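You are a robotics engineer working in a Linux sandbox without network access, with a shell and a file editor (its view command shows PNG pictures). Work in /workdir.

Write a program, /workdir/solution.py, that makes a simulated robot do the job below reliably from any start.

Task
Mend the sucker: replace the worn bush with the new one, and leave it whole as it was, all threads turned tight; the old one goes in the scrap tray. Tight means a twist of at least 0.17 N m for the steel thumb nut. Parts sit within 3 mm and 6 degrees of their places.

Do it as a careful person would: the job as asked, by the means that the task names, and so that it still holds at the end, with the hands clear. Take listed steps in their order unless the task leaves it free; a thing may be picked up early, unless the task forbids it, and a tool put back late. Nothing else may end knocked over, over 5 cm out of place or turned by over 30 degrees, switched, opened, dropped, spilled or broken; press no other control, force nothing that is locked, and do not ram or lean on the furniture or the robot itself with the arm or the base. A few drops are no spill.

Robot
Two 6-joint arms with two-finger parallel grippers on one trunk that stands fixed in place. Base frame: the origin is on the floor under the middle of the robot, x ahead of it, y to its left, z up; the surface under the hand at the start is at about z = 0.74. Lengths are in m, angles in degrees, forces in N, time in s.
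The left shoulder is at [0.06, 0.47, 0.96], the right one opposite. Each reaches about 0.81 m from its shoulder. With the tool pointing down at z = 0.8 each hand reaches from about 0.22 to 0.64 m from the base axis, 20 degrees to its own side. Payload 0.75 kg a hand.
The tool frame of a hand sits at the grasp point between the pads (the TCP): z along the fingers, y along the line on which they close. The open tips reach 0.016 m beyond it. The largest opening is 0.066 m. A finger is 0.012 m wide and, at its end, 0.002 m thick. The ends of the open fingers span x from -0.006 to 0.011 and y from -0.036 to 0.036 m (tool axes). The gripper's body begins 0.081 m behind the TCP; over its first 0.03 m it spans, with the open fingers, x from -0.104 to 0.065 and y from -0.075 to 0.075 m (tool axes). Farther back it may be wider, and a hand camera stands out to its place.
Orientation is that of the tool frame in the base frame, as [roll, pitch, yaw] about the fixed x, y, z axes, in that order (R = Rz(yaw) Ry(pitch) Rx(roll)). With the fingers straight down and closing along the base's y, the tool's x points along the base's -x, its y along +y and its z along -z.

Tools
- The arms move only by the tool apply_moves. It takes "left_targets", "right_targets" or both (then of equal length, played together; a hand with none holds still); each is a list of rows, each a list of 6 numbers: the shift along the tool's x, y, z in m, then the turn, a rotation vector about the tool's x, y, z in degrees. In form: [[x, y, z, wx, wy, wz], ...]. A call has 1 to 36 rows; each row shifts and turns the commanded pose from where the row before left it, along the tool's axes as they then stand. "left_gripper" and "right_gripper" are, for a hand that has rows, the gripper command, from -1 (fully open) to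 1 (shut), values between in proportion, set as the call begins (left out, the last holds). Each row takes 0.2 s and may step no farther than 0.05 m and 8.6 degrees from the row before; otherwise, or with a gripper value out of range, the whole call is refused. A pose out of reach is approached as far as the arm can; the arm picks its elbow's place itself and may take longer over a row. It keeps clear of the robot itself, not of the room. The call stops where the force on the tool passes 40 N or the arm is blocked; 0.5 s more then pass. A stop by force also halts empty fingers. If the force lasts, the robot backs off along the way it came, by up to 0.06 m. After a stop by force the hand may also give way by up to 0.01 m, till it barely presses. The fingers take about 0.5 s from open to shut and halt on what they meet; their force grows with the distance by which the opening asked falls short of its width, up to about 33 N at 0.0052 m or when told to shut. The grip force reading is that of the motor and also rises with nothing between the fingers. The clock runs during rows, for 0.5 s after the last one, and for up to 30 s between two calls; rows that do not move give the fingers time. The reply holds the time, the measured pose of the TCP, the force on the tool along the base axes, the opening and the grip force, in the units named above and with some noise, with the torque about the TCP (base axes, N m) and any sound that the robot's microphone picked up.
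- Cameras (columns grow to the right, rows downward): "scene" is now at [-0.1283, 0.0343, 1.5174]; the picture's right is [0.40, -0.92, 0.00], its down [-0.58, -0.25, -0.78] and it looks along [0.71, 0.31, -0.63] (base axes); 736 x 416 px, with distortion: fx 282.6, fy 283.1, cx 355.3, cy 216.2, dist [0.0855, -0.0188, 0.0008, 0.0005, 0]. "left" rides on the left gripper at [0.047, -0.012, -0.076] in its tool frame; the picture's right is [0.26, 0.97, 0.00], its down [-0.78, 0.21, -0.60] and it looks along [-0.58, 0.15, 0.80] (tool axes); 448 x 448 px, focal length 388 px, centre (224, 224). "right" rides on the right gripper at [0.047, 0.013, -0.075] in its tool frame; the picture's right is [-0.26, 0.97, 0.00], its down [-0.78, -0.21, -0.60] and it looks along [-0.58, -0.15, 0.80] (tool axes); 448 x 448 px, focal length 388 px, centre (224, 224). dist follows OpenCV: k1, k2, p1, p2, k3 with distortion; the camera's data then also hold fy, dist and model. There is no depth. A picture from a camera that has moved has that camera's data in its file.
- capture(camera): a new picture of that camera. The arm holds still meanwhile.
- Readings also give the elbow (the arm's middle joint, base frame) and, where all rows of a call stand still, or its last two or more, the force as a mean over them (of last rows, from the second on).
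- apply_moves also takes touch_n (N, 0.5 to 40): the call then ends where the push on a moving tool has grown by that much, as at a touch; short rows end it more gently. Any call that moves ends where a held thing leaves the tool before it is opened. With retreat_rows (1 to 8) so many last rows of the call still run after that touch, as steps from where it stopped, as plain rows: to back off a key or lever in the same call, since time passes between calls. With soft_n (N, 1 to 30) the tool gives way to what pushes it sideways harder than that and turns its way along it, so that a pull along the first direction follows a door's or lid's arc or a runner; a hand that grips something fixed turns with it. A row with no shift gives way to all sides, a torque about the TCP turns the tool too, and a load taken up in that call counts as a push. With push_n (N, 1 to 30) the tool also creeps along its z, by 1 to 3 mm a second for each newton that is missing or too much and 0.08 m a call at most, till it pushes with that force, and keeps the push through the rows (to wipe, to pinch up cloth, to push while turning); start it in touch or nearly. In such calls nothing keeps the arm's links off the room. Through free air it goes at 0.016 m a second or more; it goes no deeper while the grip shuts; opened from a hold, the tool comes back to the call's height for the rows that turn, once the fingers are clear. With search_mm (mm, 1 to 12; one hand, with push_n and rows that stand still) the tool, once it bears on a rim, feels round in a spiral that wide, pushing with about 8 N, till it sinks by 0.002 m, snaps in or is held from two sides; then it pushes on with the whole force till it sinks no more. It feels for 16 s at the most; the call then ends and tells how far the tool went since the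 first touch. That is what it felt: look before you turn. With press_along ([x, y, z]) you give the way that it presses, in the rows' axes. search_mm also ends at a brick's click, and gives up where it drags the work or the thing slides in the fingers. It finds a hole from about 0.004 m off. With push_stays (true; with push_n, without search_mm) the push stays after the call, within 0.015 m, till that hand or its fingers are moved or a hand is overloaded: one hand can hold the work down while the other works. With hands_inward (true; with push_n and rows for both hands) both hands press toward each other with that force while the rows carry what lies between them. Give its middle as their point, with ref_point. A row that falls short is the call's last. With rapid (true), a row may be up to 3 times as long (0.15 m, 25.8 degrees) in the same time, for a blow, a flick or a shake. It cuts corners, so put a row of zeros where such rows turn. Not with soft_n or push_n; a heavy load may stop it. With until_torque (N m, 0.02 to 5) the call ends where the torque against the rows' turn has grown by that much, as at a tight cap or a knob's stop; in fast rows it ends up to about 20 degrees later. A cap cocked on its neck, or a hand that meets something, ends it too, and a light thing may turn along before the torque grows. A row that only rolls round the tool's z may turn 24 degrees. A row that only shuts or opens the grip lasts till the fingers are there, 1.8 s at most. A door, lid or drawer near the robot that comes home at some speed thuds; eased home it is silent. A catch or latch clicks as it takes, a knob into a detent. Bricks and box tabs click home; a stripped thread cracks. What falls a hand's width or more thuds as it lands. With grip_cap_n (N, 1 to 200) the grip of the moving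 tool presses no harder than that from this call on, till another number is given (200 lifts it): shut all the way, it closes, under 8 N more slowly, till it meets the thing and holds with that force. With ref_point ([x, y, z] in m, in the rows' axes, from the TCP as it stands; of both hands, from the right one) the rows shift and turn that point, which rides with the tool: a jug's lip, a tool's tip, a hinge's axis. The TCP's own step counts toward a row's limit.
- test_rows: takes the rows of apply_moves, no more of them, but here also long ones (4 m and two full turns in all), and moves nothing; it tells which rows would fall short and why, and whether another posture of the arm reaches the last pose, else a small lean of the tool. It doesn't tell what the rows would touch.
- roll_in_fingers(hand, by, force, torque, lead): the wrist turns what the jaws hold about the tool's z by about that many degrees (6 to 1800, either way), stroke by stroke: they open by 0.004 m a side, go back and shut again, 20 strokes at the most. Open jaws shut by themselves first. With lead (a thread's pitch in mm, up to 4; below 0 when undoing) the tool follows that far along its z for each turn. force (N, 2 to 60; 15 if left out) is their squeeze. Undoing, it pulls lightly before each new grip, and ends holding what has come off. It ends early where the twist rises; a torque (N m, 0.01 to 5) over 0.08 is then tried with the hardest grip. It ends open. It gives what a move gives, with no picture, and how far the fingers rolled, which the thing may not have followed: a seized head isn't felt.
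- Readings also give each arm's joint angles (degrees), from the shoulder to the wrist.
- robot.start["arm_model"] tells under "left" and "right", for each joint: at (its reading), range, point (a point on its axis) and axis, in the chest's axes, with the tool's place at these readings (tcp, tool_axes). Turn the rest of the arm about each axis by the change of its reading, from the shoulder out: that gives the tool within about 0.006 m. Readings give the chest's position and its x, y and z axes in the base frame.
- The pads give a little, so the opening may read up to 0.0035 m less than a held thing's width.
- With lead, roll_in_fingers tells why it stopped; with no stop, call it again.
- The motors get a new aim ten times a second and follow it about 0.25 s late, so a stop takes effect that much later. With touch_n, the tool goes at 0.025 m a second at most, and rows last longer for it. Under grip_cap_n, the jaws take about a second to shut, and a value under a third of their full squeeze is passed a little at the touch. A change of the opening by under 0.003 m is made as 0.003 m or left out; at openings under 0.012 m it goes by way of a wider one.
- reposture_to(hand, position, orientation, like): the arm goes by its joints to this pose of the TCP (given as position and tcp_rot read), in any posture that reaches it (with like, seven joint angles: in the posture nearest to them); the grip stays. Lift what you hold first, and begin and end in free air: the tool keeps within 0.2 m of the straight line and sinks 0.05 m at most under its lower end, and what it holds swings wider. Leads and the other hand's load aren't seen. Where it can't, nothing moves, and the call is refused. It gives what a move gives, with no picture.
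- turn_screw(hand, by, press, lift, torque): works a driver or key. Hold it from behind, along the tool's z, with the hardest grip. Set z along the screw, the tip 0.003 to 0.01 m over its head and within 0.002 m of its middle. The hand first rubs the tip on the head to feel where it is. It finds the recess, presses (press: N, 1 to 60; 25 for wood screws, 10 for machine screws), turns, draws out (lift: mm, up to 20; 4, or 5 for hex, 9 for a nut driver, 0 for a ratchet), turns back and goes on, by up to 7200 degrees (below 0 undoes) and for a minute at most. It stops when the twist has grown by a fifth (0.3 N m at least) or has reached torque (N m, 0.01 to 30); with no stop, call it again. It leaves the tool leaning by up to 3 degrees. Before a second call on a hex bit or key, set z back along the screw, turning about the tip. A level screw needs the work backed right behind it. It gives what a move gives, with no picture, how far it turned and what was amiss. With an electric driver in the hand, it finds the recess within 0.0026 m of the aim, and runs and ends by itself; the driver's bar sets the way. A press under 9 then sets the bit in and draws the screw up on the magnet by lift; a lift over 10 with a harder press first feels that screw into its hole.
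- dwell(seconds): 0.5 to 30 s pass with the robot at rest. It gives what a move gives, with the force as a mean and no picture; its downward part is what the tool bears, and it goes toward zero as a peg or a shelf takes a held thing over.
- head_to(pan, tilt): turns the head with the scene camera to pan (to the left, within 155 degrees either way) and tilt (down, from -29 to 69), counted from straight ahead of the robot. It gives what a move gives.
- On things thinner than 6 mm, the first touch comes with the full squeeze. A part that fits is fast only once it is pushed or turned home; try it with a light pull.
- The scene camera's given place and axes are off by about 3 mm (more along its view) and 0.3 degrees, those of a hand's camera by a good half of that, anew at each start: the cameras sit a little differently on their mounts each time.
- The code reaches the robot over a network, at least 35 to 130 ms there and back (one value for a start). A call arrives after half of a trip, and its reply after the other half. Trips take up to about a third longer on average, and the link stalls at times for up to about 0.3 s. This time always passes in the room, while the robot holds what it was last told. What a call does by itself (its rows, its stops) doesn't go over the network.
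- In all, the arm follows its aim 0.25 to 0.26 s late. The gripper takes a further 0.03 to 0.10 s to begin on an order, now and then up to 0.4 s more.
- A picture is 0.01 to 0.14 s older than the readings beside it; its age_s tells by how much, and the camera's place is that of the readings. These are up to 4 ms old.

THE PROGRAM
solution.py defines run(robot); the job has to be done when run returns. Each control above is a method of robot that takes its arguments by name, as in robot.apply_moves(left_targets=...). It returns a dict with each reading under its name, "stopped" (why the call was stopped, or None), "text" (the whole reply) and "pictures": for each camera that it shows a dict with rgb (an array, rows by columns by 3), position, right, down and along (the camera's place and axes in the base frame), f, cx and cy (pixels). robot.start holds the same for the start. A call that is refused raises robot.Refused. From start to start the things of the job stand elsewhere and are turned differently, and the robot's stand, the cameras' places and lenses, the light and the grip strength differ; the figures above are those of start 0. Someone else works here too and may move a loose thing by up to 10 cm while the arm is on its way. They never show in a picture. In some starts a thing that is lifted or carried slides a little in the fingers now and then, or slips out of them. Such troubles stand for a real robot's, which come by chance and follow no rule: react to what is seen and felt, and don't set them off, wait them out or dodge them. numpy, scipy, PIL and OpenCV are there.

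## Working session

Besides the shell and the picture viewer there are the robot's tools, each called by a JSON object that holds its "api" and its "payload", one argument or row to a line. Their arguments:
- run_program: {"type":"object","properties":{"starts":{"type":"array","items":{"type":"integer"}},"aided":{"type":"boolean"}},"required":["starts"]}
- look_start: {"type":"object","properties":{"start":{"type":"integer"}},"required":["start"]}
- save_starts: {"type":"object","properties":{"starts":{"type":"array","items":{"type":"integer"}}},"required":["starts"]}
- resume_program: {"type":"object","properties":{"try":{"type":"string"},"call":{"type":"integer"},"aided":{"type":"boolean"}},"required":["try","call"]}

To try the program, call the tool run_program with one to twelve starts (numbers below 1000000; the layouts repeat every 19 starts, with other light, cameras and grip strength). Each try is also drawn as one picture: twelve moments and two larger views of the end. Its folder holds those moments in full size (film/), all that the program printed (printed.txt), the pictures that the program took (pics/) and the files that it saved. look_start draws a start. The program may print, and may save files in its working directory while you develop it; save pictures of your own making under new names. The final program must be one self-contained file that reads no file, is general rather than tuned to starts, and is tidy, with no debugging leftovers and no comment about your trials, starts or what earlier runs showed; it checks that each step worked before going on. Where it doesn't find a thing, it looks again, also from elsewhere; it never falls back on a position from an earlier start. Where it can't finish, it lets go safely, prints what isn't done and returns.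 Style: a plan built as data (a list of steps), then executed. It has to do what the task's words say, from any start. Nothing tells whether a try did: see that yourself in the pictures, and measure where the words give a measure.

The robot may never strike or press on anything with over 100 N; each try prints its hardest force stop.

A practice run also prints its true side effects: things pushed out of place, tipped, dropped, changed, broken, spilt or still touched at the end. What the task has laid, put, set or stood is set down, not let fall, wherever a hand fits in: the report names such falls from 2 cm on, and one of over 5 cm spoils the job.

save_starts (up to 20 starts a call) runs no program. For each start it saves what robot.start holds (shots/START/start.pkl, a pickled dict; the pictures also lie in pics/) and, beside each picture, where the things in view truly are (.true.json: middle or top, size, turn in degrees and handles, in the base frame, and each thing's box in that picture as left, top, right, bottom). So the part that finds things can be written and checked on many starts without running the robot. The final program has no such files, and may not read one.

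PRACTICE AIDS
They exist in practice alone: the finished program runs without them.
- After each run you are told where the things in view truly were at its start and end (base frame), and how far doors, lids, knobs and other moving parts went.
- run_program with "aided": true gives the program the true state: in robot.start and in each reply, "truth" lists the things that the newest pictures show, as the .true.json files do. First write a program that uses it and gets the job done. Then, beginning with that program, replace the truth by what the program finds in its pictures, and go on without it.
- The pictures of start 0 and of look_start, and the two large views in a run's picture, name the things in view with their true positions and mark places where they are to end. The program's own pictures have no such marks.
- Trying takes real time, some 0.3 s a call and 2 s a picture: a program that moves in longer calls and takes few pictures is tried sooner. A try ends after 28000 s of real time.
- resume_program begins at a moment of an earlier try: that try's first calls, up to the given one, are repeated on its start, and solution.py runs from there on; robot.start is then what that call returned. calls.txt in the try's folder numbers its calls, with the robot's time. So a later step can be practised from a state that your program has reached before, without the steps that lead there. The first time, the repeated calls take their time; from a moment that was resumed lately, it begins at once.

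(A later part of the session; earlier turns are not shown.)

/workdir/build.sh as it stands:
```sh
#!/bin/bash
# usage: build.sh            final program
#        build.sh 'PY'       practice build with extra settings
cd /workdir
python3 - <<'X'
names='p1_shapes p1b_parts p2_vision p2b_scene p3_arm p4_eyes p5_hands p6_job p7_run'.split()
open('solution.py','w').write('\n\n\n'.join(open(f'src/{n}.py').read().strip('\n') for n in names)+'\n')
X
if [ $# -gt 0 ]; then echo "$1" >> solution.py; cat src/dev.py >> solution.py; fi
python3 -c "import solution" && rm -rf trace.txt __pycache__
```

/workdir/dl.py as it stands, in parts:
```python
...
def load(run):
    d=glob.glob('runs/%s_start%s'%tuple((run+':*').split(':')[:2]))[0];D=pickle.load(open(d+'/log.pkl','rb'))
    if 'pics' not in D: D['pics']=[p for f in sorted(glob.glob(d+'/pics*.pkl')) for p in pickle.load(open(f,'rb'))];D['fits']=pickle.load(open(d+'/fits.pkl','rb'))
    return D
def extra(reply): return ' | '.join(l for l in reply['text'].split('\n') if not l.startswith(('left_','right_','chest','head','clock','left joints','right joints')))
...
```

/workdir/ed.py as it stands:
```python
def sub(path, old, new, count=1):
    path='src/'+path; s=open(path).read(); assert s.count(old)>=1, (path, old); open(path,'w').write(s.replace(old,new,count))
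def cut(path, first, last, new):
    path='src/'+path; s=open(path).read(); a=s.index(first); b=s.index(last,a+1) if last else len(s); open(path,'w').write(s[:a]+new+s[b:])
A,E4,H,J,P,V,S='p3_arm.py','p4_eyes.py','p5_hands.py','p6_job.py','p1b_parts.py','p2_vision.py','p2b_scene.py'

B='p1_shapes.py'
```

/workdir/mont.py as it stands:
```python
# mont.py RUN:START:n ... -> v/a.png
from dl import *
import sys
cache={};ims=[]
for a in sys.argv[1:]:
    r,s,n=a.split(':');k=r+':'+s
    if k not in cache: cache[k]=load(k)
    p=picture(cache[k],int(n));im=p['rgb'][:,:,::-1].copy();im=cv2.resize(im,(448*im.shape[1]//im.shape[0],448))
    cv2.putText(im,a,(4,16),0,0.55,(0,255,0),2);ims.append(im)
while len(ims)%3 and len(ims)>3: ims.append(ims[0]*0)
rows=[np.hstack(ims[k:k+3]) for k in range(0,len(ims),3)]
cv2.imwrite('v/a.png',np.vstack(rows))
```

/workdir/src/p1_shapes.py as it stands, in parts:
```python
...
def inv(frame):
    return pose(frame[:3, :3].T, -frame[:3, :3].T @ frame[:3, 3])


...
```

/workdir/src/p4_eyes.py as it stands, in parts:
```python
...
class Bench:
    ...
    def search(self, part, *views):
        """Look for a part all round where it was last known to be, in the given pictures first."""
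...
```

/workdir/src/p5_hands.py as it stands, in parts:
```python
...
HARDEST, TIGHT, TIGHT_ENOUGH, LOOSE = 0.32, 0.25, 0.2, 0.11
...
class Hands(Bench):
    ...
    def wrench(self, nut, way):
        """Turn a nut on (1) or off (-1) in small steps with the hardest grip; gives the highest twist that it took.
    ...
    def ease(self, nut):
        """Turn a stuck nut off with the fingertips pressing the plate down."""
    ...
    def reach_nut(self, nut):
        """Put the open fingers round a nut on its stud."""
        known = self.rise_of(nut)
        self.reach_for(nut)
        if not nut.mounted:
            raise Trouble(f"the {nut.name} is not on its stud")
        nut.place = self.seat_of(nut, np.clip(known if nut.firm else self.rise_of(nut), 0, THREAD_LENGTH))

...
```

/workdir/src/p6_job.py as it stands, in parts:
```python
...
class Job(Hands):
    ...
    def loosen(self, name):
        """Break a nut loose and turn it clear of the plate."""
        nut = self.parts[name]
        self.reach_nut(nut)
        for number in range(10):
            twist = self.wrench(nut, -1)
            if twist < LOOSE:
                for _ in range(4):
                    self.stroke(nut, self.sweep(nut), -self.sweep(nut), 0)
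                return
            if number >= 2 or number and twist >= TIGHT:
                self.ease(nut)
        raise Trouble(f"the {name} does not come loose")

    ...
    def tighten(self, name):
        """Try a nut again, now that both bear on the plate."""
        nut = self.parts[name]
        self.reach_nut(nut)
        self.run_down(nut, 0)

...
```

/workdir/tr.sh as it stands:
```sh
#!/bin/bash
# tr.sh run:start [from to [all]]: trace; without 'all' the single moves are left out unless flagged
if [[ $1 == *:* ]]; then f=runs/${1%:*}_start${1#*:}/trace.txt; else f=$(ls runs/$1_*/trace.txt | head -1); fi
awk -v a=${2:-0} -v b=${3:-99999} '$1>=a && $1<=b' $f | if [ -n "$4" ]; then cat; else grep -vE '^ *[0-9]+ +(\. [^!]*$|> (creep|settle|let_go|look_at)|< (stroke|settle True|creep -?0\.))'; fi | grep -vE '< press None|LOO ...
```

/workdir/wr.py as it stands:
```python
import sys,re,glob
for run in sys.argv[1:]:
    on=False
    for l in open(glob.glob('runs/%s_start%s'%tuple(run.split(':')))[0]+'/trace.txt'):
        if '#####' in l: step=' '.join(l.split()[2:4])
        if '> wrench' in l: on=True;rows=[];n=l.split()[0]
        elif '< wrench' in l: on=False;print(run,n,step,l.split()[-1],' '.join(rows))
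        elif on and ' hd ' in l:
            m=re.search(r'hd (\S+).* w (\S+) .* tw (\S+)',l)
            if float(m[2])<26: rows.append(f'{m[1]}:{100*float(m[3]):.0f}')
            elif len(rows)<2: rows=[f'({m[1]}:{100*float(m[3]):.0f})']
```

```bash
cd /workdir && cat > t42.py <<'E'
import re,glob,pickle,numpy as np
for d in sorted(x[:-10] for x in glob.glob('runs/05[015]*/trace.txt')):
    D=pickle.load(open(d+'/log.pkl','rb'));M=D['marks']
    if 17 not in M: continue
    S=D['true_sucker'];rows={-1:[],1:[]}
    for n,_,_,r in D['log']:
        for t in r.get('truth') or []:
            if 'nut' in t['name'] and 'centre' in t and n>M[13]['n']:
                p=np.linalg.inv(S)@np.r_[1000*np.array(t['centre']),1]
                if abs(abs(p[0])-45)<3 and abs(p[1])<3 and p[2]<76:
                    k=max(k for k in M if k!='end' and M[k]['n']<n);e=(k,int(t['yaw']))
                    L=rows[int(np.sign(p[0]))]
                    if not L or L[-1][1]!=e[1]: L.append(e)
    print(d[5:],'second',*[f'{k}:{y}' for k,y in rows[1]][-6:],'| first',*[f'{k}:{y}' for k,y in rows[-1]][-4:])
E
python3 t42.py
```

```text
050_start38 second 14:-65 15:-68 15:-71 15:-74 15:-77 15:-79 | first 14:-76 14:-77 14:-79 16:-80
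050_start39 second 13:-68 13:-92 13:-103 13:-105 15:-106 15:-107 | first 14:-129 14:-131 16:-132 16:-134
050_start40 second 13:-63 13:-64 15:-67 15:-70 15:-73 15:-76 | first 14:-45 14:-79 14:-80 14:-81
050_start41 second 13:-115 13:-116 13:-117 13:-119 13:-121 15:-122 | first 14:-126 14:-127 14:-129 14:-131
050_start42 second 15:-70 15:-71 15:-73 15:-75 15:-76 15:-77 | first 14:-127 14:-128 16:-129 18:-128
050_start43 second 13:-36 13:-48 13:-49 13:-52 13:-53 15:-54 | first 14:-123 14:-125 14:-126 14:-128
050_start44 second 13:-56 13:-104 13:-106 13:-107 13:-108 15:-109 | first 14:-131 14:-134 14:-135 16:-136
050_start45 second 13:-96 13:-98 13:-100 13:-102 13:-104 15:-105 | first 14:-125 14:-126 14:-128 16:-130
050_start46 second 13:-38 13:-70 13:-73 13:-74 13:-75 13:-76 | first 14:-123 14:-124 16:-125 18:-124
050_start47 second 13:-22 13:-23 15:-26 15:-29 15:-32 15:-34 | first 14:-15 14:-76 14:-77 16:-79
050_start48 second 13:-107 13:-109 15:-112 15:-115 15:-118 15:-120 | first 14:-126 14:-128 14:-129 14:-131
050_start49 second 13:-7 13:-8 13:-41 13:-54 13:-55 15:-56 | first 14:-56 14:-125 14:-126 14:-128
051_start42 second 15:-98 15:-99 15:-101 15:-103 15:-104 15:-105 | first 14:-130 14:-131 15:-130 16:-131
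051_start46 second 13:-89 13:-90 13:-101 13:-103 13:-104 15:-105 | first 14:-47 14:-114 14:-115 14:-117
051_start51 second 13:-98 13:-101 13:-103 13:-105 13:-106 15:-107 | first 14:-60 14:-61 14:-62 16:-63
051_start52 second 13:-65 13:-66 15:-68 15:-72 15:-75 15:-77 | first 14:-77 14:-78 14:-80 14:-81
051_start53 second 15:-94 15:-97 15:-99 15:-101 15:-104 15:-106 | first 14:-52 14:-125 14:-128 14:-129
051_start54 second 13:-68 13:-101 13:-103 13:-104 13:-106 15:-107 | first 14:-104 14:-105 14:-106 16:-108
051_start55 second 13:-94 15:-97 15:-99 15:-100 15:-102 15:-104 | first 14:-123 14:-124 14:-125 14:-127
051_start56 second 13:-75 13:-77 13:-79 13:-81 13:-82 13:-83 | first 14:-128 14:-129 14:-131 14:-132
051_start57 second 13:-64 13:-65 15:-68 15:-71 15:-74 15:-77 | first 14:-14 14:-57 14:-58 14:-60
051_start58 second 15:-100 15:-101 15:-102 15:-104 15:-105 15:-106 | first 14:-29 14:-117 14:-127 14:-129
051_start59 second 13:-64 14:-65 15:-68 15:-71 15:-74 15:-77 | first 14:-76 14:-77 14:-79 14:-80
055_start102 second 13:-7 13:-57 13:-58 13:-61 13:-63 15:-65 | first 14:-123 14:-124 14:-126 14:-128
055_start104 second 13:-55 13:-56 15:-58 15:-63 15:-65 15:-68 | first 14:-43 14:-86 14:-87 15:-88
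055_start108 second 13:-101 13:-102 13:-104 13:-105 13:-106 15:-107 | first 14:-49 14:-51 14:-52 16:-53
055_start109 second 13:-60 13:-61 15:-64 15:-67 15:-70 15:-73 | first 14:-76 14:-79 16:-80 16:-81
055_start124 second 15:-31 15:-33 15:-35 15:-37 15:-38 15:-40 | first 14:-128 14:-129 14:-131 16:-132
055_start135 second 15:-67 15:-70 15:-73 15:-76 15:-77 15:-78 | first 14:-88 14:-90 14:-91 16:-92
055_start136 second 15:-97 15:-99 15:-100 15:-102 15:-104 15:-105 | first 14:-56 14:-125 14:-127 14:-128
055_start147 second 13:-66 15:-69 15:-72 15:-75 15:-78 15:-80 | first 14:-75 14:-76 14:-77 16:-79
055_start153 second 15:-94 15:-96 15:-98 15:-100 15:-102 15:-103 | first 14:-125 14:-127 14:-129 16:-130
055_start156 second 15:-52 15:-55 15:-58 15:-60 15:-61 15:-62 | first 14:101 14:99 14:98 16:97
055_start50 second 13:-68 13:-101 13:-103 13:-104 13:-105 15:-106 | first 14:-128 14:-129 14:-131 16:-132
```

```bash
cd /workdir && cat > t43.py <<'E'
import re,glob,pickle,sys,numpy as np
for run in sys.argv[1:]:
    d='runs/%s_start%s'%tuple(run.split(':'));D=pickle.load(open(d+'/log.pkl','rb'));S=D['true_sucker'];Y={}
    for n,_,_,r in D['log']:
        for t in r.get('truth') or []:
            if 'nut' in t['name'] and 'centre' in t:
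                p=np.linalg.inv(S)@np.r_[1000*np.array(t['centre']),1]
                if abs(abs(p[0])-45)<3 and abs(p[1])<3: Y[n,'second' if p[0]>0 else 'first']=int(t['yaw'])
    on=False
    for l in open(d+'/trace.txt'):
        if '#####' in l: w=l.split()+[''];step,who=w[2:4]
        if '> wrench' in l: on=True;rows=[]
        elif '< wrench' in l:
            on=False
            if who=='second': print(run,step[:3],who[0],l.split()[-1],' '.join(rows))
        elif on and ' hd ' in l:
            m=re.search(r'hd (\S+).* w (\S+) .* tw (\S+)',l);n=int(l.split()[0]);e=f"{Y.get((n,who),'?')}:{100*float(m[3]):.0f}"
            if float(m[2])<26: rows.append(e)
            elif len(rows)<2: rows=[f'({e})']
            else: rows.append(f'({e})')
E
python3 t43.py 050:38 050:40 050:48 051:52 055:109 055:153 055:124 050:45 051:46 055:104
```

```text
050:38 loo s 0.20 (-45:-0) -45:1 -44:-21 -40:-16 -37:-16 -33:-7 -29:-10 -25:-4 -22:-13 -19:-8 -16:-10 (-15:-5)
050:38 loo s 0.03 (-15:-2) -14:-0 -11:-4 -8:-6 -4:-7 -1:-7 3:-2 6:-3 9:-7 13:-3 16:-4 (16:-1)
050:38 scr s 0.27 (-62:1) -62:-3 -63:29 -64:30 -64:27 -64:22 -64:16 -64:20 -64:36 (-64:3)
050:38 tig s 0.29 (-65:-0) -65:-0 -68:10 -71:18 -74:25 -77:31 -79:36 (-79:4)
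050:40 loo s 0.17 (-45:-3) -45:-4 -44:-21 -40:-16 -36:-14 -33:-8 -29:-6 -25:-8 -22:-7 -18:-4 -15:-7 (-15:-1)
050:40 loo s 0.05 (-15:-1) -14:1 -11:-6 -8:-7 -4:-5 -1:-5 3:-5 6:-6 10:-6 13:-4 17:-7 (17:-4)
050:40 scr s 0.33 (-63:4) -63:4 -64:37 (-64:2)
050:40 tig s 0.30 (-64:2) -64:-0 -67:18 -70:26 -73:32 -76:38 (-76:4)
050:48 loo s 0.17 (-90:-2) -90:1 -90:-18 -90:-10 -90:-14 -89:-18 -85:-15 -82:-15 -79:-11 -76:-20 -72:-12 (-72:-3)
050:48 loo s 0.00 (-72:-7) -72:1 -68:-2 -65:-6 -62:-3 -58:-6 -55:-8 -52:-12 -48:-9 -45:-16 -42:-11 (-42:-2)
050:48 scr s 0.39 (-105:2) -105:2 -107:31 -109:43 (-109:6)
050:48 tig s 0.31 (-109:2) -109:2 -112:14 -115:22 -118:32 -120:39 (-120:7)
051:52 loo s 0.15 (-45:-4) -45:-4 -43:-19 -39:-11 -35:-9 -32:-9 -28:-8 -25:-7 -21:-6 -18:-4 -14:-6 (-14:-2)
051:52 loo s 0.02 (-14:-3) -14:-2 -11:-6 -8:-7 -4:-5 0:-2 3:-4 6:-5 10:-7 13:-7 17:-8 (17:-1)
051:52 scr s 0.34 (-65:3) -65:4 -66:37 (-66:4)
051:52 tig s 0.29 (-66:4) -66:2 -68:20 -72:22 -75:31 -77:39 (-77:4)
055:109 loo s 0.14 (-45:-8) -45:-4 -44:-22 -40:-15 -36:-10 -32:-10 -28:-4 -25:-5 -22:-7 -18:-7 -15:-3 (-15:-1)
055:109 loo s 0.08 (-15:0) -14:-0 -10:-7 -7:-6 -4:-6 0:-7 4:-3 7:-1 11:-3 14:-1 18:0 (18:-0)
055:109 scr s 0.33 (-60:-2) -60:0 -61:30 (-61:3)
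055:109 tig s 0.28 (-61:1) -61:4 -64:14 -67:22 -70:21 -73:35 (-73:6)
055:153 loo s 0.19 (-90:-3) -90:-1 -88:-22 -85:-19 -80:-10 -77:-11 -73:-6 -70:-8 -66:-6 -62:-4 -59:-11 (-59:-2)
055:153 loo s 0.09 (-59:0) -58:-2 -55:-8 -52:-11 -48:-6 -45:-9 -41:-12 -38:-13 -35:-10 -31:-9 -28:-13 (-28:0)
055:153 scr s 0.28 (-90:3) -90:-1 -90:14 -91:25 -91:31 -93:35 -95:39 (-95:3)
055:153 tig s 0.26 (-95:-1) -94:1 -96:11 -98:14 -100:20 -102:25 -103:32 (-103:4)
055:124 loo s 0.15 (-90:-4) -90:2 -90:-18 -90:-15 -90:-16 -88:-21 -85:-17 -82:-15 -78:-14 -75:-13 -71:-10 (-71:3)
055:124 loo s 0.06 (-71:-2) -71:4 -68:-7 -65:-5 -62:-11 -58:-13 -55:-13 -52:-15 -49:-14 -45:-11 -42:-14 (-42:-3)
055:124 scr s 0.30 (-26:4) -26:1 -26:21 -27:27 -29:38 (-29:1)
055:124 tig s 0.32 (-29:-1) -29:5 -31:9 -33:12 -35:20 -37:24 -38:29 -40:40 (-40:1)
050:45 loo s 0.18 (-90:1) -90:-1 -87:-17 -84:-12 -80:-13 -76:-6 -73:-6 -69:-9 -66:-18 -62:-10 -59:-21 (-59:-4)
050:45 loo s 0.06 (-59:1) -58:1 -55:-3 -52:-6 -48:-6 -45:-7 -41:-4 -38:-15 -35:-15 -31:-16 -28:-18 (-28:3)
050:45 scr s 0.26 (-90:0) -90:1 -92:8 -94:13 -96:14 -98:20 -100:24 -102:31 -104:37 (-104:1)
050:45 tig s 0.30 (-104:1) -104:5 -104:29 -104:30 -104:21 -105:19 -105:13 -105:28 -105:42 (-105:3)
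051:46 loo s 0.19 (-90:1) -90:-3 -87:-18 -83:-8 -79:-8 -76:-11 -72:-6 -69:-12 -65:-5 -62:-19 -58:-16 (-58:-1)
051:46 loo s 0.07 (-58:-2) -58:-5 -55:-3 -51:-10 -48:-7 -44:-6 -41:-9 -38:-16 -34:-16 -31:-18 -27:-16 (-27:-6)
051:46 scr s 0.30 (-101:-2) -101:-0 -103:27 -103:26 -103:18 -103:20 -103:15 -103:27 -104:36 (-104:3)
051:46 tig s 0.28 (-104:5) -104:5 -104:34 -104:25 -105:22 -105:14 -105:17 -105:20 -105:39 (-105:0)
055:104 loo s 0.16 (-45:-5) -44:-9 -42:-21 -38:-11 -34:-9 -30:-9 -26:-4 -22:-10 -18:-6 -15:-7 -11:-7 (-11:-3)
055:104 loo s 0.00 (-11:-6) -10:-1 -6:1 -3:-6 1:-4 4:-10 8:-12 12:-11 15:-11 19:-11 22:-18 (22:-7)
055:104 scr s 0.28 (-54:5) -54:2 -55:33 -55:25 -55:29 -55:22 -55:19 -55:21 -55:35 -56:40 (-56:7)
055:104 tig s 0.33 (-56:6) -56:8 -58:18 -63:26 -65:32 -68:44 (-68:4)
```

```bash
cd /workdir && python3 wr.py 056:202 | cut -c9-120 | sed -n '6,24p'; ./tr.sh 056:202 125 695 all | grep -E "w 2[0-9.]+ g 3" | grep -E "eff -1[2-9]" | cut -c1-130 | tail -22; for r in runs/0[45]*/trace.txt; do awk -v r=$r '/#####/ {s=$3" "$4} /< wrench/ && s ~ /loosen/ {c[s]++; v[s]=v[s]" "$4} END {for (k in c) if (c[k]>2) print r, k, v[k]}' $r; done
```

```text
205 loosen second 0.31 (-72:-2) -72:-1 -70:-28 -67:-35
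223 loosen second 0.30 (-72:-5) -72:-4 -70:-25 -67:-36 -64:-37
243 loosen second 0.33 (-72:-4) -72:-5 -70:-25 -67:-34 -64:-41
266 loosen second 0.33 (-72:2) -72:-2 -70:-20 -67:-32
284 loosen second 0.32 (-72:3) -72:1 -70:-15 -67:-31
332 loosen second 0.32 (-72:1) -72:-2 -69:-12 -65:-11 -63:-23 -60:-37
342 loosen second 0.28 (-72:1) -72:2 -69:-13 -66:-15 -63:-24 -60:-33
367 loosen second 0.32 (-72:-5) -72:1 -70:-19 -66:-14 -62:-16 -60:-29 -57:-37 -54:-47
388 loosen second 0.25 (-72:-7) -72:-2 -70:-31 -66:-20 -62:-14 -59:-14 -55:-18 -52:-31 -50:-43
411 loosen second 0.29 (-72:-2) -72:-10 -70:-31 -67:-28 -63:-18 -59:-12 -55:-15 -52:-25 -49:-35
441 loosen second 0.29 (-72:-0) -72:1 -70:-29 -66:-21 -63:-20 -59:-16 -55:-12 -52:-22 -49:-34
469 loosen second 0.26 (-72:-7) -72:-8 -70:-33 -66:-25 -63:-20 -59:-19 -55:-10 -52:-21 -49:-32 -46:-43
493 loosen second 0.36 (-72:-0) -72:-6 -71:-37
510 loosen second 0.39 (-72:-1) -72:-4 -71:-40
533 loosen second 0.31 (-72:-6) -72:-7 -71:-37 -67:-31 -63:-32 -59:-23 -55:-20 -51:-14 -48:-19 -45:-31 -43:-41
570 loosen second 0.35 (-74:-1) -74:-2 -73:-32 -70:-38
585 loosen second 0.36 (-72:-2) -72:-0 -71:-38
602 loosen second 0.33 (-72:-4) -72:1 -70:-27 -67:-39
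620 loosen second 0.28 (-73:-3) -73:-5 -71:-31 -67:-23 -63:-14 -59:-16 -56:-15 -53:-27 -50:-40
409 pads [41.6 -2.9 73.8] hd -49 lag [0.3 -2.6 -0.9 0 0 -3.7] eff -19.4 w 22.3 g 33 F [-1 1 17] Tz -0.58 tw -0.59 
438 pads [42.6 -0.9 75.2] hd -75 lag [0.3 -2.5 -1.3 0.4 -0.5 0.4] eff -18.5 w 23.0 g 33 F [10 -8 15] Tz 0.0 tw 0.06 
439 pads [39.8 -4.4 73.8] hd -48 lag [0.4 -2.6 -0.8 -0.2 0.2 -2.9] eff -19.8 w 22.3 g 33 F [-11 9 17] Tz -0.45 tw -0.50 
466 pads [44.1 -0.7 74.6] hd -75 lag [0.2 -2.4 -0.9 0.3 -0.5 0.1] eff -18.1 w 23.0 g 33 F [13 -11 16] Tz -0.05 tw 0.00 
467 pads [42.5 -1.9 73.7] hd -47 lag [0.2 -2.2 -1.3 -0.1 0.3 -2.5] eff -16.4 w 22.3 g 33 F [-6 6 17] Tz -0.38 tw -0.43 
490 pads [44 -0.3 75] hd -75 lag [0.1 -2.4 -0.9 0.3 -0.2 0.2] eff -17.5 w 23.0 g 33 F [9 -7 16] Tz -0.02 tw 0.05 
491 pads [43.6 -1.1 74.1] hd -48 lag [0.2 -2.4 -0.5 -0.1 -0.4 -3] eff -18.1 w 22.4 g 33 F [0 0 14] Tz -0.43 tw -0.46 
507 pads [44.3 -0.5 75.1] hd -75 lag [0.3 -2.6 -0.7 0.4 -0.8 0.1] eff -19.4 w 23.0 g 33 F [11 -8 17] Tz -0.14 tw -0.04 
508 pads [43 -1.7 74] hd -48 lag [0.3 -2.5 -0.8 0.1 -0.3 -3] eff -18.5 w 22.3 g 32 F [-1 1 15] Tz -0.36 tw -0.44 
530 pads [42.6 -0.8 74.9] hd -75 lag [0.1 -2.6 -1 0.4 -0.5 0.2] eff -19.5 w 22.8 g 33 F [-10 8 16] Tz 0.0 tw 0.01 
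531 pads [40.6 -4 73.7] hd -48 lag [0.2 -2.5 -1.2 0 0.5 -3] eff -18.7 w 22.3 g 33 F [-2 1 18] Tz -0.49 tw -0.48 
557 pads [44.7 -0.2 75] hd -75 lag [0.3 -2.4 -1.2 0.3 -0.1 -0.1] eff -17.9 w 22.8 g 33 F [0 -2 16] Tz -0.09 tw -0.05 
558 pads [43.6 -1 74] hd -46 lag [0.3 -2.6 -0.6 -0.1 -0.4 -1.9] eff -19.6 w 22.4 g 34 F [-12 9 16] Tz -0.2 tw -0.31 
599 pads [44.4 -0.4 75] hd -75 lag [0.4 -2.6 -1 0.2 -0.8 0.4] eff -19.2 w 22.8 g 33 F [10 -9 16] Tz 0.03 tw 0.04 
600 pads [42.6 -2.5 74] hd -47 lag [0.4 -2.5 -1.2 0 0 -2.2] eff -18.3 w 22.4 g 32 F [4 -4 15] Tz -0.28 tw -0.37 
617 pads [45.6 0.1 75.2] hd -75 lag [0.3 -2.4 -1 0.4 -0.2 0.2] eff -17.9 w 23.0 g 34 F [-5 2 14] Tz -0.01 tw 0.01 
618 pads [44.3 -0.3 73.9] hd -48 lag [0.3 -2.2 -1.4 -0.1 0.2 -2.9] eff -16.1 w 22.4 g 33 F [4 -3 17] Tz -0.4 tw -0.48 
654 pads [41.8 -2.7 73.8] hd -48 lag [0.2 -2.3 -1 0.1 0.4 -2.6] eff -17.4 w 22.3 g 33 F [3 -2 17] Tz -0.35 tw -0.40 
669 pads [45.2 -0.1 75.5] hd -75 lag [0.4 -2.3 -0.9 0.4 -0.6 0.2] eff -17.1 w 22.8 g 33 F [-8 4 12] Tz -0.01 tw -0.01 
670 pads [44 -0.6 74.1] hd -47 lag [0.3 -2.2 -0.9 0 -0.5 -2.3] eff -16.6 w 22.8 g 33 F [-2 2 11] Tz -0.24 tw -0.37 
691 pads [44.3 -0.1 75.1] hd -75 lag [0.1 -2.4 -0.9 0.4 -0.3 0] eff -17.9 w 23.1 g 33 F [-3 2 14] Tz -0.03 tw -0.00 
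692 pads [44.1 -0.3 74.1] hd -47 lag [0.2 -2.1 -1.3 -0.2 0 -2.3] eff -16.0 w 23.0 g 33 F [12 -9 16] Tz -0.29 tw -0.37 
runs/047_start13/trace.txt loosen first  0.40 0.30 0.34 0.11
runs/047_start14/trace.txt loosen first  0.41 0.38 0.11
runs/047_start16/trace.txt loosen second  0.15 0.23 0.18 0.22 0.21 0.19 0.18 0.14
runs/047_start9/trace.txt loosen first  0.34 0.35 0.01
runs/049_start28/trace.txt loosen first  0.28 0.33 0.07
runs/050_start47/trace.txt loosen second  0.29 0.34 0.26 0.28 0.13 0.00
runs/050_start47/trace.txt loosen first  0.35 0.39 0.00
runs/051_start46/trace.txt loosen first  0.32 0.34 0.31 0.10
runs/055_start104/trace.txt loosen first  0.34 0.31 0.02
runs/056_start202/trace.txt loosen second  0.30 0.34 0.35 0.35 0.34 0.31 0.30 0.33 0.33 0.32 0.32 0.28 0.32 0.25 0.29 0.29 0.26 0.36 0.39 0.31 0.35 0.36 0.33 0.28 0.33 0.30 0.06
```

```bash
cd /workdir && grep -E "^ *[0-9]+ +< sight" runs/056_start202/trace.txt | awk '$1>85 && $1<760 {printf "%s ",$1}'; python3 mont.py 056:202:69 056:202:92 056:202:96 056:202:325 056:202:566 056:201:95 2>&1 | tail -1
```

```text
92 94 96 324 326 565 567 732 734 IndexError: list index out of range
```

```bash
cd /workdir && grep "== 4" runs/056_start202/trace.txt; sed -n '90,95p' runs/056_start202/calls.txt | cut -c1-120; ./build.sh 'RESUME=("056_start202",4)
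def trial(job, name):
    nut = job.parts[name]; job.reach_nut(nut)
    for k in range(2): print(name, round(job.wrench(nut, -1), 2))
    job.arm.move_by(z=30, stride=8); job.sight()
    print([(t["name"], t["centre"], t["yaw"], t["tilt"], t["foot_top_z"]) for t in DEV["truth"] if "centre" in t and ("plate" in t["name"] or "nut" in t["name"] or "worn" in t["name"])])
PLAN[4:] = [(trial, "second nut"), (Job.loosen, "first nut"), (trial, "second nut")]'
```

```text
  92 == 4 @call 92 clock 123.9
90 121.1 s apply_moves
91 123.9 s apply_moves
92 124.0 s capture
93 127.7 s apply_moves
94 127.9 s capture
95 129.6 s apply_moves
```

{"api": "resume_program", "payload": {
  "try": "056_start202",
  "call": 92,
  "aided": true
}}

```text
start 202: the program ran to its end; ended at 294 s after 158 calls; force stops 0; side effects: none; picture: runs/057_start202/film.png
truly, at the start (base frame, m): sucker piston middle [0.54, 0.12, 0.802], turned -90.0 degrees; new bush middle [0.555, 0.252, 0.755], turned 111.0 degrees; blue cover plate middle [0.54, 0.12, 0.804], turned -90.0 degrees; white spacer ring middle [0.54, 0.12, 0.832], turned -90.0 degrees; steel thumb nut middle [0.54, 0.165, 0.814], turned -90.0 degrees; steel thumb nut middle [0.54, 0.075, 0.814], turned -90.0 degrees; red sucker cup middle [0.54, 0.12, 0.847], turned -90.0 degrees; worn bush middle [0.54, 0.12, 0.793], turned -90.0 degrees; scrap tray top [0.27, -0.16, 0.744], turned -101.0 degrees; scrap tray middle [0.27, -0.16, 0.752], turned -101.0 degrees
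truly, at the end (base frame, m): sucker piston middle [0.54, 0.12, 0.803], turned -88.0 degrees; new bush middle [0.555, 0.252, 0.755], turned 111.0 degrees; blue cover plate middle [0.54, 0.12, 0.804], turned -91.0 degrees; white spacer ring middle [0.409, 0.136, 0.746], turned -97.0 degrees; steel thumb nut middle [0.54, 0.165, 0.815], turned -27.0 degrees; steel thumb nut middle [0.54, 0.075, 0.814], turned 34.0 degrees; red sucker cup middle [0.433, 0.201, 0.748], turned -90.0 degrees; worn bush middle [0.54, 0.12, 0.793], turned -90.0 degrees; scrap tray top [0.27, -0.16, 0.744], turned -101.0 degrees; leaflet middle [0.795, 0.123, 0.873], turned -94.0 degrees; scrap tray middle [0.27, -0.16, 0.752], turned -101.0 degrees
second nut 0.19
second nut 0.04
[('blue cover plate', [0.54, 0.12, 0.804], -90.0, 0, [0.8, 0.808]), ('steel thumb nut', [0.54, 0.165, 0.814], -90.0, 0, [0.808, 0.82]), ('steel thumb nut', [0.54, 0.075, 0.814], -28.0, 0, [0.808, 0.82]), ('worn bush', [0.54, 0.12, 0.793], -90.0, 0, [0.778, 0.808])]
second nut 0.06
second nut 0.01
[('blue cover plate', [0.54, 0.12, 0.804], -91.0, 0, [0.8, 0.808]), ('steel thumb nut', [0.54, 0.165, 0.815], -27.0, 0, [0.809, 0.821]), ('steel thumb nut', [0.54, 0.075, 0.814], 34.0, 0, [0.808, 0.82]), ('worn bush', [0.54, 0.12, 0.793], -90.0, 0, [0.778, 0.808])]
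The sucker is mended, and the worn bush is in the scrap tray.

calls 250 pictures 10 real 149 clock 293.8
```

{"api": "resume_program", "payload": {
  "try": "056_start202",
  "call": 322,
  "aided": true
}}

```text
start 202: the program ran to its end; ended at 491 s after 104 calls; force stops 0; side effects: none; picture: runs/058_start202/film.png
truly, at the start (base frame, m): sucker piston middle [0.54, 0.12, 0.802], turned -90.0 degrees; new bush middle [0.555, 0.252, 0.755], turned 111.0 degrees; blue cover plate middle [0.54, 0.12, 0.804], turned -90.0 degrees; white spacer ring middle [0.54, 0.12, 0.832], turned -90.0 degrees; steel thumb nut middle [0.54, 0.165, 0.814], turned -90.0 degrees; steel thumb nut middle [0.54, 0.075, 0.814], turned -90.0 degrees; red sucker cup middle [0.54, 0.12, 0.847], turned -90.0 degrees; worn bush middle [0.54, 0.12, 0.793], turned -90.0 degrees; scrap tray top [0.27, -0.16, 0.744], turned -101.0 degrees; scrap tray middle [0.27, -0.16, 0.752], turned -101.0 degrees
truly, at the end (base frame, m): sucker piston middle [0.54, 0.12, 0.803], turned -88.0 degrees; new bush middle [0.555, 0.252, 0.755], turned 111.0 degrees; blue cover plate middle [0.54, 0.12, 0.804], turned -90.0 degrees; white spacer ring middle [0.409, 0.136, 0.746], turned -97.0 degrees; steel thumb nut middle [0.54, 0.165, 0.815], turned -57.0 degrees; steel thumb nut middle [0.54, 0.075, 0.814], turned -167.0 degrees; red sucker cup middle [0.433, 0.201, 0.748], turned -90.0 degrees; worn bush middle [0.54, 0.12, 0.793], turned -90.0 degrees; scrap tray top [0.27, -0.16, 0.744], turned -101.0 degrees; leaflet middle [0.795, 0.123, 0.873], turned -94.0 degrees; scrap tray middle [0.27, -0.16, 0.752], turned -101.0 degrees
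second nut 0.29
second nut 0.38
[('blue cover plate', [0.54, 0.12, 0.804], -90.0, 0, [0.8, 0.808]), ('steel thumb nut', [0.54, 0.165, 0.814], -89.0, 0, [0.808, 0.82]), ('steel thumb nut', [0.54, 0.075, 0.814], -167.0, 0, [0.808, 0.82]), ('worn bush', [0.54, 0.12, 0.793], -90.0, 0, [0.778, 0.808])]
second nut 0.34
second nut 0.36
[('blue cover plate', [0.54, 0.12, 0.804], -90.0, 0, [0.8, 0.808]), ('steel thumb nut', [0.54, 0.165, 0.815], -57.0, 0, [0.809, 0.821]), ('steel thumb nut', [0.54, 0.075, 0.814], -167.0, 0, [0.808, 0.82]), ('worn bush', [0.54, 0.12, 0.793], -90.0, 0, [0.778, 0.808])]
The sucker is mended, and the worn bush is in the scrap tray.

calls 196 pictures 8 real 108 clock 490.5
```

```bash
cd /workdir && python3 - <<'E'
from dl import *
D=load('056:202')
for n,name,kw,r in D['log']:
    if 101<=n<=107: print(n,name,{k:(np.round(v,3).tolist() if k!='hand' else v) for k,v in kw.items()},r['stopped'],r['left_ft_force'],r['left_torque'],r['left_joint angles'],extra(r)[:300])
E
./build.sh 'RESUME=("056_start202",4)
def trial(job):
    job.robot.capture(camera="left")
    print([(t["name"], t["centre"], t["yaw"], t["tilt"], t["foot_top_z"]) for t in DEV["truth"] if "centre" in t and ("plate" in t["name"] or "nut" in t["name"] or "worn" in t["name"])])
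PLAN[4:] = [(trial,)]'
```

```text
101 apply_moves {'left_targets': [[0.0, 0.0, 0.0, -0.0, 0.0, -0.0], [-0.002, -0.001, -0.003, 0.156, -0.356, -0.0], [-0.002, -0.001, -0.003, 0.156, -0.356, -0.0], [-0.002, -0.001, -0.003, 0.156, -0.356, -0.0], [0.0, 0.0, 0.0, -0.0, -0.0, 12.327], [0.0, 0.0, 0.0, 0.0, 0.0, 12.327]], 'left_gripper': 0.0} None [-2.7, 1.8, -1.3] [0.0, -0.05, 0.04] [37.8, 56.6, 0.0, 43.0, 5.8, 67.9, -42.6] 
102 apply_moves {'left_targets': [[0.0, 0.0, 0.0, 0.0, 0.0, -8.0]]} None [0.6, 0.4, -0.1] [0.1, -0.01, -0.03] [37.8, 56.6, 0.0, 43.0, 5.8, 67.9, -35.1] 
103 apply_moves {'left_targets': [[0.0, 0.0, 0.0, 0.0, 0.0, -0.0], [0.0, 0.0, 0.0, 0.0, 0.0, -0.0], [0.0, 0.0, 0.0, 0.0, 0.0, -0.0]], 'left_gripper': 1.0} None [14.2, -11.7, 2.0] [0.07, 0.36, -0.15] [37.9, 56.4, 0.0, 43.5, 5.9, 67.4, -35.1] 
104 apply_moves {'left_targets': [[0.0, 0.0, 0.0, 0.0, 0.0, -3.5]]} stopped in row 1 (left hand): the held thing left the tool; the commanded pose is now the measured one [4.6, -2.4, -0.1] [-0.18, 0.25, -0.08] [37.9, 56.4, 0.0, 43.2, 5.8, 67.7, -32.2] stopped in row 1 (left hand): the held thing left the tool; the commanded pose is now the measured one
105 reposture_to {'hand': 'left', 'position': [0.544, 0.07, 0.852], 'orientation': [177.195, 15.426, 111.146], 'like': [37.9, 56.4, 0.0, 43.2, 5.8, 67.7, -32.2]} None [-18.3, 13.9, -7.2] [-0.5, -0.21, -0.01] [37.9, 56.4, 0.0, 43.1, 5.8, 67.9, -32.2] 
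106 apply_moves {'left_targets': [[0.0, 0.0, 0.0, 0.0, -0.0, -3.5]]} None [20.5, -15.9, 2.6] [0.27, 0.28, -0.41] [37.9, 56.3, 0.0, 43.4, 5.7, 67.5, -31.1] 
107 apply_moves {'left_targets': [[0.0, 0.0, 0.0, -0.0, 0.0, -0.0], [0.0, 0.0, 0.0, -0.0, 0.0, -0.0], [0.0, 0.0, 0.0, -0.0, 0.0, -0.0]], 'left_gripper': 0.0} None [11.1, -9.7, 0.3] [0.28, 0.27, -0.01] [37.9, 56.3, 0.0, 42.9, 5.7, 68.0, -28.7] 
```

{"api": "resume_program", "payload": {
  "try": "056_start202",
  "call": 112,
  "aided": true
}}

```text
start 202: the program ran to its end; ended at 151 s after 3 calls; force stops 0; side effects: none; picture: runs/059_start202/film.png
truly, at the start (base frame, m): sucker piston middle [0.54, 0.12, 0.802], turned -90.0 degrees; new bush middle [0.555, 0.252, 0.755], turned 111.0 degrees; blue cover plate middle [0.54, 0.12, 0.804], turned -90.0 degrees; white spacer ring middle [0.54, 0.12, 0.832], turned -90.0 degrees; steel thumb nut middle [0.54, 0.165, 0.814], turned -90.0 degrees; steel thumb nut middle [0.54, 0.075, 0.814], turned -90.0 degrees; red sucker cup middle [0.54, 0.12, 0.847], turned -90.0 degrees; worn bush middle [0.54, 0.12, 0.793], turned -90.0 degrees; scrap tray top [0.27, -0.16, 0.744], turned -101.0 degrees; scrap tray middle [0.27, -0.16, 0.752], turned -101.0 degrees
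truly, at the end (base frame, m): sucker piston middle [0.54, 0.121, 0.803], turned -89.0 degrees; new bush middle [0.555, 0.252, 0.755], turned 111.0 degrees; blue cover plate middle [0.54, 0.12, 0.804], turned -90.0 degrees; white spacer ring middle [0.409, 0.136, 0.746], turned -97.0 degrees; steel thumb nut middle [0.54, 0.165, 0.814], turned -89.0 degrees; steel thumb nut middle [0.54, 0.075, 0.814], turned -180.0 degrees; red sucker cup middle [0.433, 0.201, 0.748], turned -90.0 degrees; worn bush middle [0.54, 0.12, 0.793], turned -90.0 degrees; scrap tray top [0.27, -0.16, 0.744], turned -101.0 degrees; leaflet middle [0.795, 0.123, 0.873], turned -94.0 degrees; scrap tray middle [0.27, -0.16, 0.752], turned -101.0 degrees
[('blue cover plate', [0.54, 0.12, 0.804], -90.0, 0, [0.8, 0.808]), ('steel thumb nut', [0.54, 0.165, 0.814], -89.0, 0, [0.808, 0.82]), ('steel thumb nut', [0.54, 0.075, 0.814], -180.0, 0, [0.808, 0.82]), ('worn bush', [0.54, 0.12, 0.793], -90.0, 0, [0.778, 0.808])]
The sucker is mended, and the worn bush is in the scrap tray.

calls 95 pictures 1 real 2 clock 149.6
```

```bash
cd /workdir && python3 - <<'E'
from ed import *
sub(J,"""            if number >= 2 or number and twist >= TIGHT:
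                self.ease(nut)
""","""            if number >= 2 or twist >= TIGHT:
                for _ in range(min(number, 3)):
                    self.ease(nut)
""")
sub(J,'''        """Try a nut again, now that both bear on the plate."""
        nut = self.parts[name]
        self.reach_nut(nut)
''','''        """Take up a nut's slack, now that both bear on the plate, and prove that it is tight."""
        nut = self.parts[name]
        self.reach_nut(nut)
        self.wrench(nut, 1)
''')
E
./build.sh 'TRIES=5'; rm -rf runs/047_* runs/048_* runs/049_*; grep -h "!stopped" runs/056_*/trace.txt | cut -c1-220
```

```text
(no output)
```

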